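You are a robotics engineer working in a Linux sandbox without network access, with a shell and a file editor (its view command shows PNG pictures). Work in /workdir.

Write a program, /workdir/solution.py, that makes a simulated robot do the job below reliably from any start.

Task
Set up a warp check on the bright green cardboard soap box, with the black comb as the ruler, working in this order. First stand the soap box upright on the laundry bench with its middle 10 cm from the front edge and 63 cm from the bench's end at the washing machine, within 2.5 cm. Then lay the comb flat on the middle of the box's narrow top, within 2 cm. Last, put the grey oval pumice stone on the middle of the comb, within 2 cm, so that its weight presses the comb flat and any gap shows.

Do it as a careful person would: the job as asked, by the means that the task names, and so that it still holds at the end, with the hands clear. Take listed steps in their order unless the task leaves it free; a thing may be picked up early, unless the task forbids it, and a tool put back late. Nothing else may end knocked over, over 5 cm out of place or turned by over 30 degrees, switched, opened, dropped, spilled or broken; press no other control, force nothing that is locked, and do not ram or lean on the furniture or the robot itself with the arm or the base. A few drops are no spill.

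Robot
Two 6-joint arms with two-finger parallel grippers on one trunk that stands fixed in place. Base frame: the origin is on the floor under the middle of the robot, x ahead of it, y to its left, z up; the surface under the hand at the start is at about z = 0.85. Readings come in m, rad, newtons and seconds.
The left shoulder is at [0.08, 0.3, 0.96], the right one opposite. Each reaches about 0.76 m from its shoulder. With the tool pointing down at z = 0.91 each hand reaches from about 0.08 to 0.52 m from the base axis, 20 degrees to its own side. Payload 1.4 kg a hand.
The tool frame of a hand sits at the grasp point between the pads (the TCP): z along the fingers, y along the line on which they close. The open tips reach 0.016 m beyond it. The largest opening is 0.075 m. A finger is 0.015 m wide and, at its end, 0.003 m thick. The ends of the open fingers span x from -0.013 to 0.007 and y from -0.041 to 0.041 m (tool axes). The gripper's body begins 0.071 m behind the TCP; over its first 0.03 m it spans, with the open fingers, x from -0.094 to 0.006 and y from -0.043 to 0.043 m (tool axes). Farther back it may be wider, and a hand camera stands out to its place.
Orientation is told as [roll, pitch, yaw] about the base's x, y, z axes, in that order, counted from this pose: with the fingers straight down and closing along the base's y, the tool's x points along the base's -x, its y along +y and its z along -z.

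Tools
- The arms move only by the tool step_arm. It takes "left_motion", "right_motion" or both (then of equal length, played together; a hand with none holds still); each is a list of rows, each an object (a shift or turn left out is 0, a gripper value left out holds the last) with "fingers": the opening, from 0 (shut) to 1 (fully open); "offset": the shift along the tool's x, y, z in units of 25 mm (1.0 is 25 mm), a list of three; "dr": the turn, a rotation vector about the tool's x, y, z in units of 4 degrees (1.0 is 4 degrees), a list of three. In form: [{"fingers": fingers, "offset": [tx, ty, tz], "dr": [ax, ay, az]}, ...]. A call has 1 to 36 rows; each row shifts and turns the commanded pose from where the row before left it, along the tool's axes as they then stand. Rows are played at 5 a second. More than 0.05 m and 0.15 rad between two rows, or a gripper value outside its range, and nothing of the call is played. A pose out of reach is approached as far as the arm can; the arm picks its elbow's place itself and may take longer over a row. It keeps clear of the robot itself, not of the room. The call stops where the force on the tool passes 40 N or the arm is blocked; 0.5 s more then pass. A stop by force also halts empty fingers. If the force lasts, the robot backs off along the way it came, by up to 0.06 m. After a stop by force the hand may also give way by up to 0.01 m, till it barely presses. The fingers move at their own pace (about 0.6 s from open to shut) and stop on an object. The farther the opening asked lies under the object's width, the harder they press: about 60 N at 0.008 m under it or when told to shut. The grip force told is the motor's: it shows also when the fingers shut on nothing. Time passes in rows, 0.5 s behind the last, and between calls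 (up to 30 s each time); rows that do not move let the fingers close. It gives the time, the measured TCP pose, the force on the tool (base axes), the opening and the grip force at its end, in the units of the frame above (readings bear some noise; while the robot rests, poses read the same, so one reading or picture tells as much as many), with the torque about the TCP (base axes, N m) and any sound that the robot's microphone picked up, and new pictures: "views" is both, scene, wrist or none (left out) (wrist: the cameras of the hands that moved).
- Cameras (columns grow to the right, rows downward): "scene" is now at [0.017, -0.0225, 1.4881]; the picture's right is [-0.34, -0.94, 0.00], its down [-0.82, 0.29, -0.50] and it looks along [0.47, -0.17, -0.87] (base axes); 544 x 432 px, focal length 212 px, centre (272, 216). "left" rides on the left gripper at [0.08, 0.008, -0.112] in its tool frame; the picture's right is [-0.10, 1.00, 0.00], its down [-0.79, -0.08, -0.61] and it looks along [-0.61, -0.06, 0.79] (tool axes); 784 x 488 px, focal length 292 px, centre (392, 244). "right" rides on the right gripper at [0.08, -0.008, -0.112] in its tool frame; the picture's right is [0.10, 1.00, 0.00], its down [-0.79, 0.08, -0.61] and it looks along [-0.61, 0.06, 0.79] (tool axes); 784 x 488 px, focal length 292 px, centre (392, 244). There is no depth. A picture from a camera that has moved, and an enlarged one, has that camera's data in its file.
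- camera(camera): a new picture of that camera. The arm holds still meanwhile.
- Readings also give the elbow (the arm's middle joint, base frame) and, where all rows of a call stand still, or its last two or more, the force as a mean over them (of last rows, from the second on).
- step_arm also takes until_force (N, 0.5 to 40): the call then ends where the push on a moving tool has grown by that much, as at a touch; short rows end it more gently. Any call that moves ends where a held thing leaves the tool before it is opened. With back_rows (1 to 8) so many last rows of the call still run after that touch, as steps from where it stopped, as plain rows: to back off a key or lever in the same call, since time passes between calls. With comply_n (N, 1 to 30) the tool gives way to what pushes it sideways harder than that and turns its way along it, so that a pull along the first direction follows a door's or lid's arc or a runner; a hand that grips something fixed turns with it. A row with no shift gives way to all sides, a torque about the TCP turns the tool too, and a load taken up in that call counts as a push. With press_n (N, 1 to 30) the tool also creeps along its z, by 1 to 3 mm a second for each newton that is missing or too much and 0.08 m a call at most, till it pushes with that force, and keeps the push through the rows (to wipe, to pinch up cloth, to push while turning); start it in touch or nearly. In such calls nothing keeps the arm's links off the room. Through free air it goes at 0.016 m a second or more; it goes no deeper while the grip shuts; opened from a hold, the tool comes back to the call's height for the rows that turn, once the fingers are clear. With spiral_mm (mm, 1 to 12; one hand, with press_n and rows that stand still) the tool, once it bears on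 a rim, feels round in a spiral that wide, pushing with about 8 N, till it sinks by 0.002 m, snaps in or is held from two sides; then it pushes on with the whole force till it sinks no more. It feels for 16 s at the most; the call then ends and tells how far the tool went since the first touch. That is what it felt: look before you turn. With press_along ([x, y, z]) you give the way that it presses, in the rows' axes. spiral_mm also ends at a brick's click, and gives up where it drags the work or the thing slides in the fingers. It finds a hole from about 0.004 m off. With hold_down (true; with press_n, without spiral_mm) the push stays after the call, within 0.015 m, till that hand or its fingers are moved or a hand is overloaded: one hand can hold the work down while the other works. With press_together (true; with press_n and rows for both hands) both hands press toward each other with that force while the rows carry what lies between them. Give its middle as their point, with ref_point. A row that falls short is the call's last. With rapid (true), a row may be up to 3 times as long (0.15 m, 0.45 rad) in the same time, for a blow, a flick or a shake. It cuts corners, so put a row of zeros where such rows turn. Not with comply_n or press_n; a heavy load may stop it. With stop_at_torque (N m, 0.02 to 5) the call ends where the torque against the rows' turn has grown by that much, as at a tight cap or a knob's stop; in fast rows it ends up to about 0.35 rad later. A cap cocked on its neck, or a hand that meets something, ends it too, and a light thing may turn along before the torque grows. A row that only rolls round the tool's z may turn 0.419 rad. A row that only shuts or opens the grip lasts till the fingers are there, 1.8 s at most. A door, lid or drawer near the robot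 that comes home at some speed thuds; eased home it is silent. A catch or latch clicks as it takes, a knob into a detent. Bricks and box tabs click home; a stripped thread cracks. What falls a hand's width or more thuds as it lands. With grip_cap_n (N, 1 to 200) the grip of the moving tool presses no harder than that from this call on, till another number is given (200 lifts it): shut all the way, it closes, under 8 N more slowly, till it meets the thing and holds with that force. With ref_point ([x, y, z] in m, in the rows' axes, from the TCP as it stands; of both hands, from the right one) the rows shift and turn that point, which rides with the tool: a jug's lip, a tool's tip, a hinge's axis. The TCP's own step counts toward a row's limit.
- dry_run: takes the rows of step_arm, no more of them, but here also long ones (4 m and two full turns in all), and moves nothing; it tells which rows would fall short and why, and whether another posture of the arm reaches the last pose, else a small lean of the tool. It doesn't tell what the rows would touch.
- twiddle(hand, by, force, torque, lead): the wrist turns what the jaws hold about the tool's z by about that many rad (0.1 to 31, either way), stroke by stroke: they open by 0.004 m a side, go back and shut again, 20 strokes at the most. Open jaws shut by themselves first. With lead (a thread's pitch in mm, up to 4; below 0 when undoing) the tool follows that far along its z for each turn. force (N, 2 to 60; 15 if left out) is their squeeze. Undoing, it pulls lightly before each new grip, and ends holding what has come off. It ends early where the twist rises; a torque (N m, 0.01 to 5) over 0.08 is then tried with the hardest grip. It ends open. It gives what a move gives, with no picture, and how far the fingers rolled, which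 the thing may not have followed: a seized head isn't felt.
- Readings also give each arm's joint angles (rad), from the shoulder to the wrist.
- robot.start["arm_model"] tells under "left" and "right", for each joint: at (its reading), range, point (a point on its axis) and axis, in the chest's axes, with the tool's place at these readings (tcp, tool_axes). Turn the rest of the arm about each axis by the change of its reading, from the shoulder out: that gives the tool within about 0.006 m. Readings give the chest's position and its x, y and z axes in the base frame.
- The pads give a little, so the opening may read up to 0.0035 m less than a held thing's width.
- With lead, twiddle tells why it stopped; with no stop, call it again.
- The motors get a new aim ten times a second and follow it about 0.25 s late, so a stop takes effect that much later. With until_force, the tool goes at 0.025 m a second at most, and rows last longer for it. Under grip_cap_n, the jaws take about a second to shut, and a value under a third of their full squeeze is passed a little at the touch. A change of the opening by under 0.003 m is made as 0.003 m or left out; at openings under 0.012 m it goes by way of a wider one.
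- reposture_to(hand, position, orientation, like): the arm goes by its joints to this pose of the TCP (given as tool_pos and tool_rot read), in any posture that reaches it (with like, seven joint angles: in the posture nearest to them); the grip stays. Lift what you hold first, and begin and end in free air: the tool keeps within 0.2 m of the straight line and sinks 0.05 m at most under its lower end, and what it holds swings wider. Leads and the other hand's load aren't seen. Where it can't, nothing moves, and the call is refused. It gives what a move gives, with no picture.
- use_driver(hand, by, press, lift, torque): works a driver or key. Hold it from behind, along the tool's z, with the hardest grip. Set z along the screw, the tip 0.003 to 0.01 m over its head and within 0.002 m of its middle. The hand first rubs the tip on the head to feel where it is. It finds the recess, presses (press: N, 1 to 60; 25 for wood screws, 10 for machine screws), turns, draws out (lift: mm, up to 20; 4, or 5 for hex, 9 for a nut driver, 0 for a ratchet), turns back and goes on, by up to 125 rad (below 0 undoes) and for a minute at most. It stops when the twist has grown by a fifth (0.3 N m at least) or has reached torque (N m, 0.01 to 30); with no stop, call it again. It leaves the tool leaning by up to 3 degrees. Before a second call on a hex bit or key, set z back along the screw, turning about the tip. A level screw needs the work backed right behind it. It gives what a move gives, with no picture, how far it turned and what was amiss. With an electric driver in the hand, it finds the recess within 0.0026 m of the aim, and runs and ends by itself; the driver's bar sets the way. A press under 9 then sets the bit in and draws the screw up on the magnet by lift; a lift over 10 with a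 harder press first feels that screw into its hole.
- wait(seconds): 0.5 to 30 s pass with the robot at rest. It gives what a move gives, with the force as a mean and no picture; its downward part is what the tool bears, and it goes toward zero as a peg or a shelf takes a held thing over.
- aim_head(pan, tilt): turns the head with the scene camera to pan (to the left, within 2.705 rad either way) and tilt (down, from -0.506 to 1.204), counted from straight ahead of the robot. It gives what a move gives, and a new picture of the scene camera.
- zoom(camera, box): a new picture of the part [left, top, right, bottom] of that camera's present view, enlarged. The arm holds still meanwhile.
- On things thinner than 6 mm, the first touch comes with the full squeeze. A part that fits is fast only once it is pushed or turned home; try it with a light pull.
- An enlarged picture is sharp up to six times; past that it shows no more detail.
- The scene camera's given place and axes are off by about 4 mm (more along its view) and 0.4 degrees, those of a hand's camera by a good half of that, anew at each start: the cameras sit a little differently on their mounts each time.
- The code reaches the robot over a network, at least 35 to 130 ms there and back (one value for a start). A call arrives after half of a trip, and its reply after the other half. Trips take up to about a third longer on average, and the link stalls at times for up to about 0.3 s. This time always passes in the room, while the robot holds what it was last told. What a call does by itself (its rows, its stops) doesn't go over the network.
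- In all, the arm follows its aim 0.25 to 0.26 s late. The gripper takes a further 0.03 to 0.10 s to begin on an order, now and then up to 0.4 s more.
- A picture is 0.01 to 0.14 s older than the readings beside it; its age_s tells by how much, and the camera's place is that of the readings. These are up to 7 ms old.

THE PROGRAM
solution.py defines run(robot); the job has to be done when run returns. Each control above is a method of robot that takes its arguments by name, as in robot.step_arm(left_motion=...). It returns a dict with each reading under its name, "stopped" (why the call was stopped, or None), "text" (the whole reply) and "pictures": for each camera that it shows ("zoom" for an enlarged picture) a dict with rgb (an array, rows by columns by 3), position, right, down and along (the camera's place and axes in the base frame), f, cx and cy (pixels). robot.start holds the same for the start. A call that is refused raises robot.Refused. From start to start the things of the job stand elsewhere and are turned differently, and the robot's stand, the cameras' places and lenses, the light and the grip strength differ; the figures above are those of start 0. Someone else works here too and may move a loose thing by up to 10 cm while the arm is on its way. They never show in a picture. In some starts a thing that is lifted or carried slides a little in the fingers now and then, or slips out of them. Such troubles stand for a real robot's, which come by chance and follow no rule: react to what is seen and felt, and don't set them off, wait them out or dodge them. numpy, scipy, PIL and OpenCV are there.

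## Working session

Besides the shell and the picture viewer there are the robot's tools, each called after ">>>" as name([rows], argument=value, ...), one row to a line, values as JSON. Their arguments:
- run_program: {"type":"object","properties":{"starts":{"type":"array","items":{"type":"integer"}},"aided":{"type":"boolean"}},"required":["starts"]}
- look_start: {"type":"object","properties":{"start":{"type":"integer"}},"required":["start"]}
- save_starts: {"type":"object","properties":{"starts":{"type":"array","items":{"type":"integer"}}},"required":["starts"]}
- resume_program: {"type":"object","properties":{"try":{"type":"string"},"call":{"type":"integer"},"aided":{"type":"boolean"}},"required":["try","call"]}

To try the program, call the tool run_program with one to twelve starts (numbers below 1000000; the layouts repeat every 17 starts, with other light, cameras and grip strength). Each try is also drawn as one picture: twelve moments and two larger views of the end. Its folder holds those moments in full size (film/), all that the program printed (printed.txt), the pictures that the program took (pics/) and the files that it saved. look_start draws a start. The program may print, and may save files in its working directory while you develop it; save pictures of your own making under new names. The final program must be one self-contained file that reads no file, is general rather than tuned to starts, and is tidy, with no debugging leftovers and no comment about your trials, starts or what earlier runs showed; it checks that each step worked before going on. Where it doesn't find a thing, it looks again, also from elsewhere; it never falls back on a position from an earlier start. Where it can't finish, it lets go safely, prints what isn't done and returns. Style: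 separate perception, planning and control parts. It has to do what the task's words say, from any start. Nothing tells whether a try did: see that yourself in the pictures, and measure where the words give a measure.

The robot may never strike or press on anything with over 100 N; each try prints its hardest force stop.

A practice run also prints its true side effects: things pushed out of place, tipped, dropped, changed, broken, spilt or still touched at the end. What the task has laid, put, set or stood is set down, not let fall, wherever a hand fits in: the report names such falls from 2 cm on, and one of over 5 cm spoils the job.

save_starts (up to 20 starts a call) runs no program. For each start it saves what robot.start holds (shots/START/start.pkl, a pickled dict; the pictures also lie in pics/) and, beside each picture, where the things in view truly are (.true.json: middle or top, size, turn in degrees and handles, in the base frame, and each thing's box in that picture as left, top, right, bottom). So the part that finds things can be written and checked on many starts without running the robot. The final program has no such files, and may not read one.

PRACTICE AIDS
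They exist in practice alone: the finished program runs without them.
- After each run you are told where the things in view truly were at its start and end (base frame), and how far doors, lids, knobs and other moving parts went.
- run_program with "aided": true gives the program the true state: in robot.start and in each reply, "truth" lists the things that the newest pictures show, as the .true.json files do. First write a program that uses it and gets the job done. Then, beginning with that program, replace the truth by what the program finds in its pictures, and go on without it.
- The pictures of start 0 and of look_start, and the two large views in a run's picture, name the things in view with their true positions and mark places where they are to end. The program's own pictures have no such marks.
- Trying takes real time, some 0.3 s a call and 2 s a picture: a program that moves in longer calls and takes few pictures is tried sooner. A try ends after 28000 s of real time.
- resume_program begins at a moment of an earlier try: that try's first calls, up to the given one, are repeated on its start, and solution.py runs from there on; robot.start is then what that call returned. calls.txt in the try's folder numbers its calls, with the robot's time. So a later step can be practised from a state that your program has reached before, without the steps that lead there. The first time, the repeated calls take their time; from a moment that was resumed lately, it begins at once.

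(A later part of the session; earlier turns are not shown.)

View /workdir/runs/023_start108/film.png

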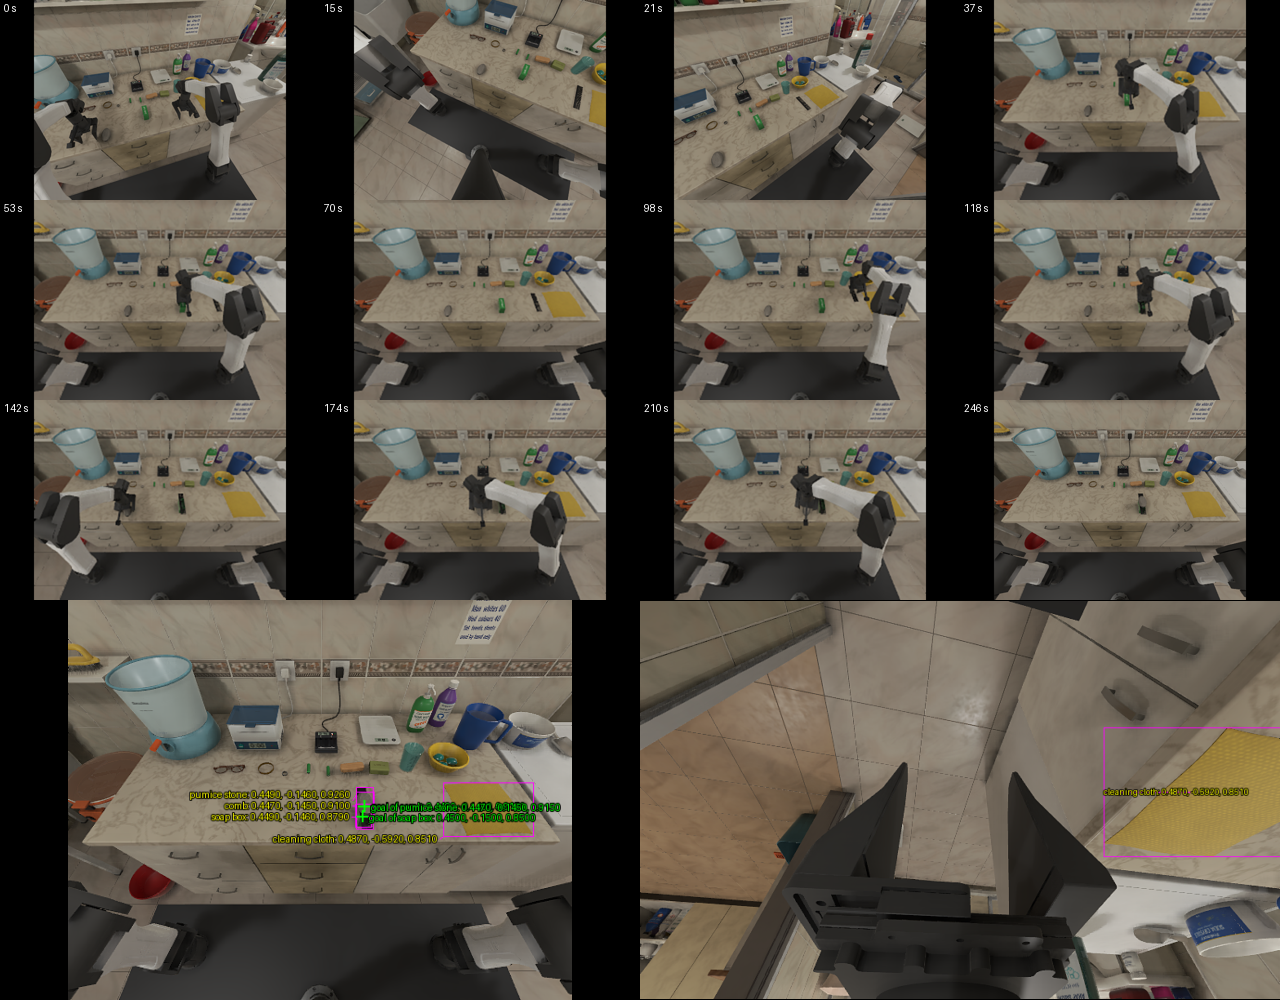

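```bash
cd /workdir; wc -l runs/023_start108/calls.txt; grep -n -i "left the tool\|stopp" runs/023_start108/calls.txt | cut -c1-300; echo; cut -c1-170 runs/023_start108/calls.txt | tail -90; for s in 100 101 102 103 104 105 106 107 108 109 110 111; do echo "== $s"; cmp solution.py runs/023_start$s/solution.py; cat runs/023_start$s/printed.txt; done
```

```text
127 runs/023_start108/calls.txt

38 69.5 s zoom
39 69.6 s zoom
40 69.9 s zoom
41 70.1 s zoom
42 74.7 s step_arm
43 77.2 s step_arm
44 79.5 s step_arm
45 81.3 s step_arm
46 85.7 s step_arm
47 85.8 s zoom
48 85.9 s zoom
49 86.1 s zoom
50 86.3 s zoom
51 91.3 s step_arm
52 93.7 s step_arm
53 95.7 s step_arm
54 97.5 s step_arm
55 98.9 s step_arm
56 100.3 s step_arm
57 103.5 s step_arm
58 108.3 s step_arm
59 111.0 s step_arm
60 113.0 s step_arm
61 114.9 s step_arm
62 116.7 s step_arm
63 118.4 s step_arm
64 120.0 s step_arm
65 121.9 s step_arm
66 126.6 s step_arm
67 126.7 s zoom
68 126.8 s zoom
69 127.0 s zoom
70 127.3 s zoom
71 132.2 s step_arm
72 134.8 s step_arm
73 137.3 s step_arm
74 139.2 s step_arm
75 140.6 s step_arm
76 142.0 s step_arm
77 145.7 s step_arm
78 149.2 s step_arm
79 151.9 s step_arm
80 153.9 s step_arm
81 155.6 s step_arm
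82 157.4 s step_arm
83 159.0 s step_arm
84 161.3 s step_arm
85 167.3 s step_arm
86 167.4 s zoom
87 167.5 s zoom
88 167.8 s zoom
89 168.0 s zoom
90 174.1 s step_arm
91 176.7 s step_arm
92 178.6 s step_arm
93 181.1 s step_arm
94 183.0 s step_arm
95 184.4 s step_arm
96 185.7 s step_arm
97 189.5 s step_arm
98 193.1 s step_arm
99 194.5 s step_arm
100 196.7 s step_arm
101 201.9 s step_arm
102 201.9 s zoom
103 202.1 s zoom
104 202.4 s zoom
105 202.5 s zoom
106 204.1 s zoom
107 204.2 s zoom
108 210.2 s step_arm
109 212.9 s step_arm
110 214.8 s step_arm
111 216.9 s step_arm
112 218.8 s step_arm
113 220.2 s step_arm
114 221.6 s step_arm
115 225.2 s step_arm
116 228.0 s step_arm
117 230.7 s step_arm
118 232.6 s step_arm
119 234.5 s step_arm
120 236.4 s step_arm
121 237.9 s step_arm
122 240.1 s step_arm
123 244.9 s step_arm
124 245.0 s zoom
125 245.1 s zoom
126 245.3 s zoom
127 245.5 s zoom
== 100
Looking again: the pumice stone is no longer where it was.
The warp check is set up.
== 101
The warp check is set up.
== 102
The warp check is set up.
== 103
Looking again: the soap box is no longer where it was.
The warp check is set up.
== 104
The warp check is set up.
== 105
Looking again: the soap box is no longer where it was.
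The warp check is set up.
== 106
The warp check is set up.
== 107
The warp check is set up.
== 108
Looking again: the comb is no longer where it was.
Looking again: the right arm stopped: stopped in row 8 (right hand): the held thing left the tool; the commanded pose is now the measured one.
The warp check is set up.
== 109
Looking again: the soap box is no longer where it was.
The warp check is set up.
== 110
The warp check is set up.
== 111
The warp check is set up.
```

```bash
cd /workdir && ls runs/023_start108/pics | grep png | tr '\n' ' '; echo; grep -n -i -E "open\(|pickle|truth|debug|trace|start [0-9]|trial" solution.py | head; python3 - <<'E'
from PIL import Image
import glob
fs=[f for f in sorted(glob.glob('runs/023_start108/pics/*.png')) if 94<=int(f.split('/')[-1].split('_')[0])<=105]
print(fs)
W,H=420,300
im=Image.new('RGB',(W*4,H*((len(fs)+3)//4)))
from PIL import ImageDraw
for i,f in enumerate(fs):
    t=Image.open(f).convert('RGB'); t.thumbnail((W,H)); ImageDraw.Draw(t).text((4,4),f.split('/')[-1],fill=(255,255,0)); im.paste(t,((i%4)*W,(i//4)*H))
im.save('/tmp/slip108.png')
E
```

```text
000_left.png 000_right.png 000_scene.png 001_right.png 002_left.png 006_scene.png 007_zoom.png 008_scene.png 009_zoom.png 010_scene.png 011_zoom.png 012_scene.png 013_zoom.png 014_scene.png 015_zoom.png 016_zoom.png 017_scene.png 018_zoom.png 019_zoom.png 020_zoom.png 021_zoom.png 022_zoom.png 023_zoom.png 024_zoom.png 026_right.png 028_right.png 029_right.png 032_right.png 034_right.png 035_right.png 037_right.png 038_right.png 039_right.png 041_right.png 046_zoom.png 047_zoom.png 048_zoom.png 050_zoom.png 051_right.png 052_right.png 058_zoom.png 059_zoom.png 060_zoom.png 061_zoom.png 062_right.png 064_right.png 065_right.png 070_right.png 072_right.png 073_right.png 075_right.png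 076_right.png 077_right.png 078_right.png 084_zoom.png 085_zoom.png 086_zoom.png 087_zoom.png 088_left.png 089_left.png 091_left.png 096_left.png 097_left.png 098_left.png 100_left.png 101_left.png 102_left.png 107_zoom.png 108_zoom.png 109_zoom.png 110_zoom.png 111_right.png 113_right.png 114_right.png 115_right.png 120_right.png 121_right.png 126_zoom.png 127_zoom.png 128_zoom.png 129_zoom.png 130_zoom.png 131_zoom.png 132_right.png 134_right.png 135_right.png 136_right.png 141_right.png 142_right.png 143_right.png 144_right.png 145_right.png 147_right.png 151_zoom.png 152_zoom.png 153_zoom.png 154_zoom.png 
321:            trial = corrected(step)
322:            gaps = [weighted_gaps(weights, trial[k].ground(own), trial[0].ground(first)).ravel()
723:    return [pose for _, pose in sorted(found, key=lambda trial: -trial[0])]
1371:def best_match(world, thing, trials, covers=()):
1377:    for view, guess in trials:
['runs/023_start108/pics/096_left.png', 'runs/023_start108/pics/097_left.png', 'runs/023_start108/pics/098_left.png', 'runs/023_start108/pics/100_left.png', 'runs/023_start108/pics/101_left.png', 'runs/023_start108/pics/102_left.png']
```

View /tmp/slip108.png

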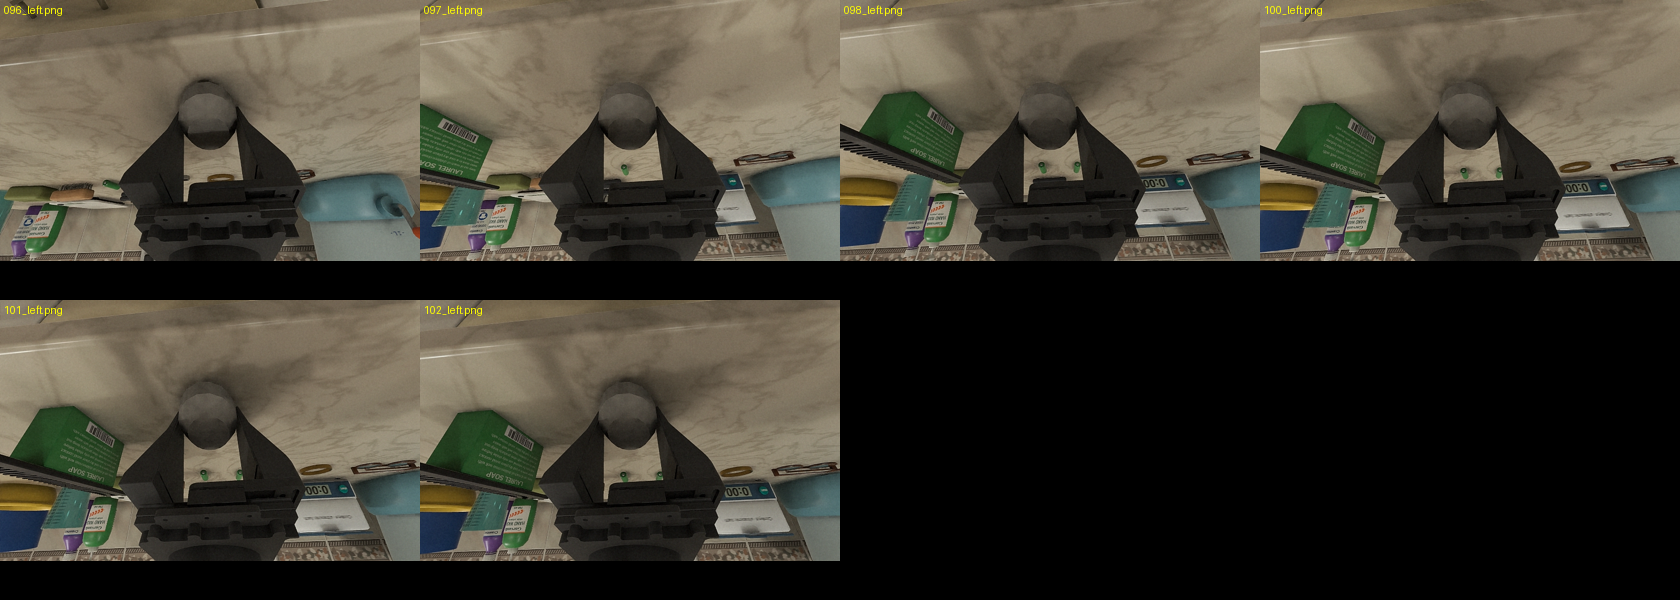

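```bash
cd /workdir && python3 - <<'E'
from PIL import Image, ImageDraw
import glob
fs=[f for f in sorted(glob.glob('runs/023_start108/pics/*.png')) if int(f.split('/')[-1].split('_')[0]) in (107,120,121,126,127,132,147,151)]
W,H=420,330
im=Image.new('RGB',(W*4,H*((len(fs)+3)//4)))
for i,f in enumerate(fs):
    t=Image.open(f).convert('RGB'); t.thumbnail((W,H)); ImageDraw.Draw(t).text((4,4),f.split('/')[-1],fill=(255,255,0)); im.paste(t,((i%4)*W,(i//4)*H))
im.save('/tmp/slip108.png')
E
```

```text
(no output)
```

View /tmp/slip108.png

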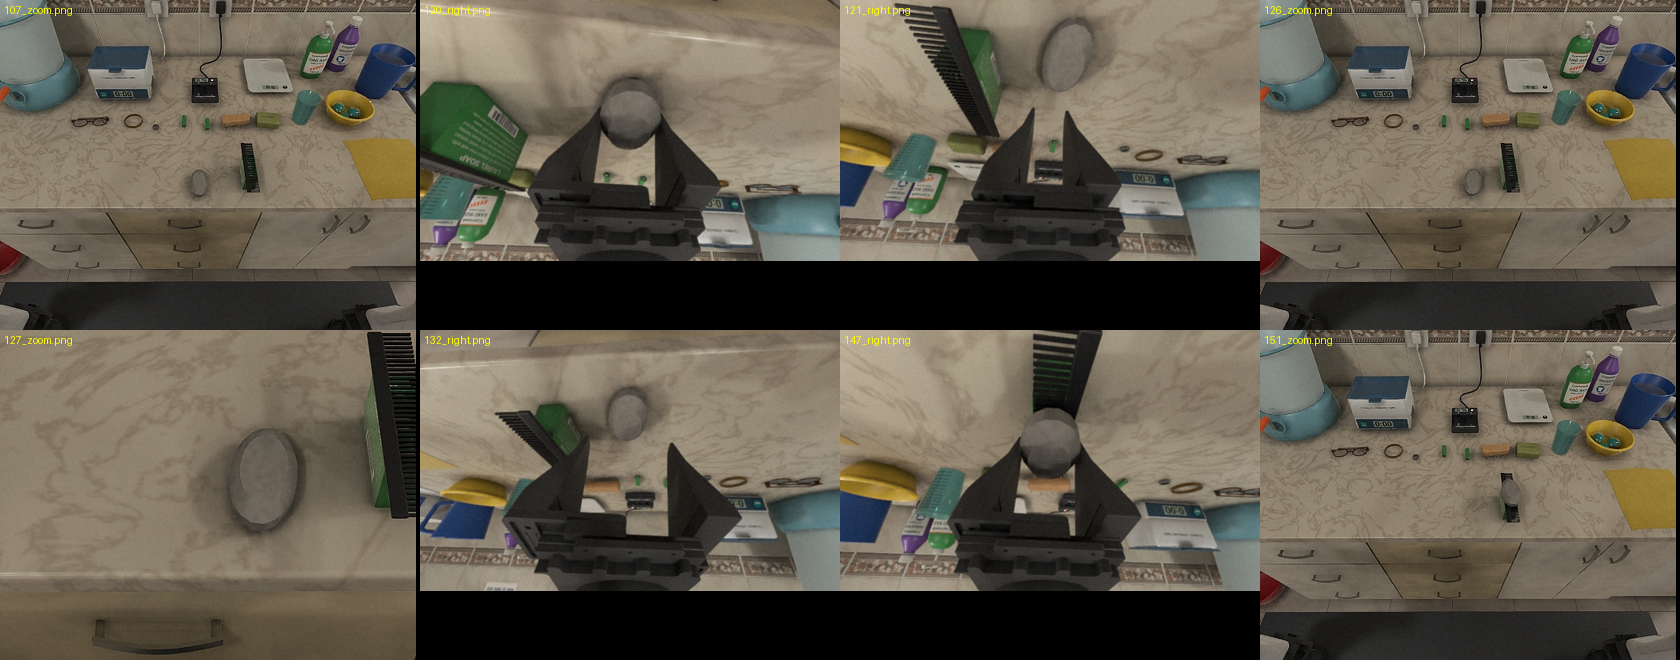

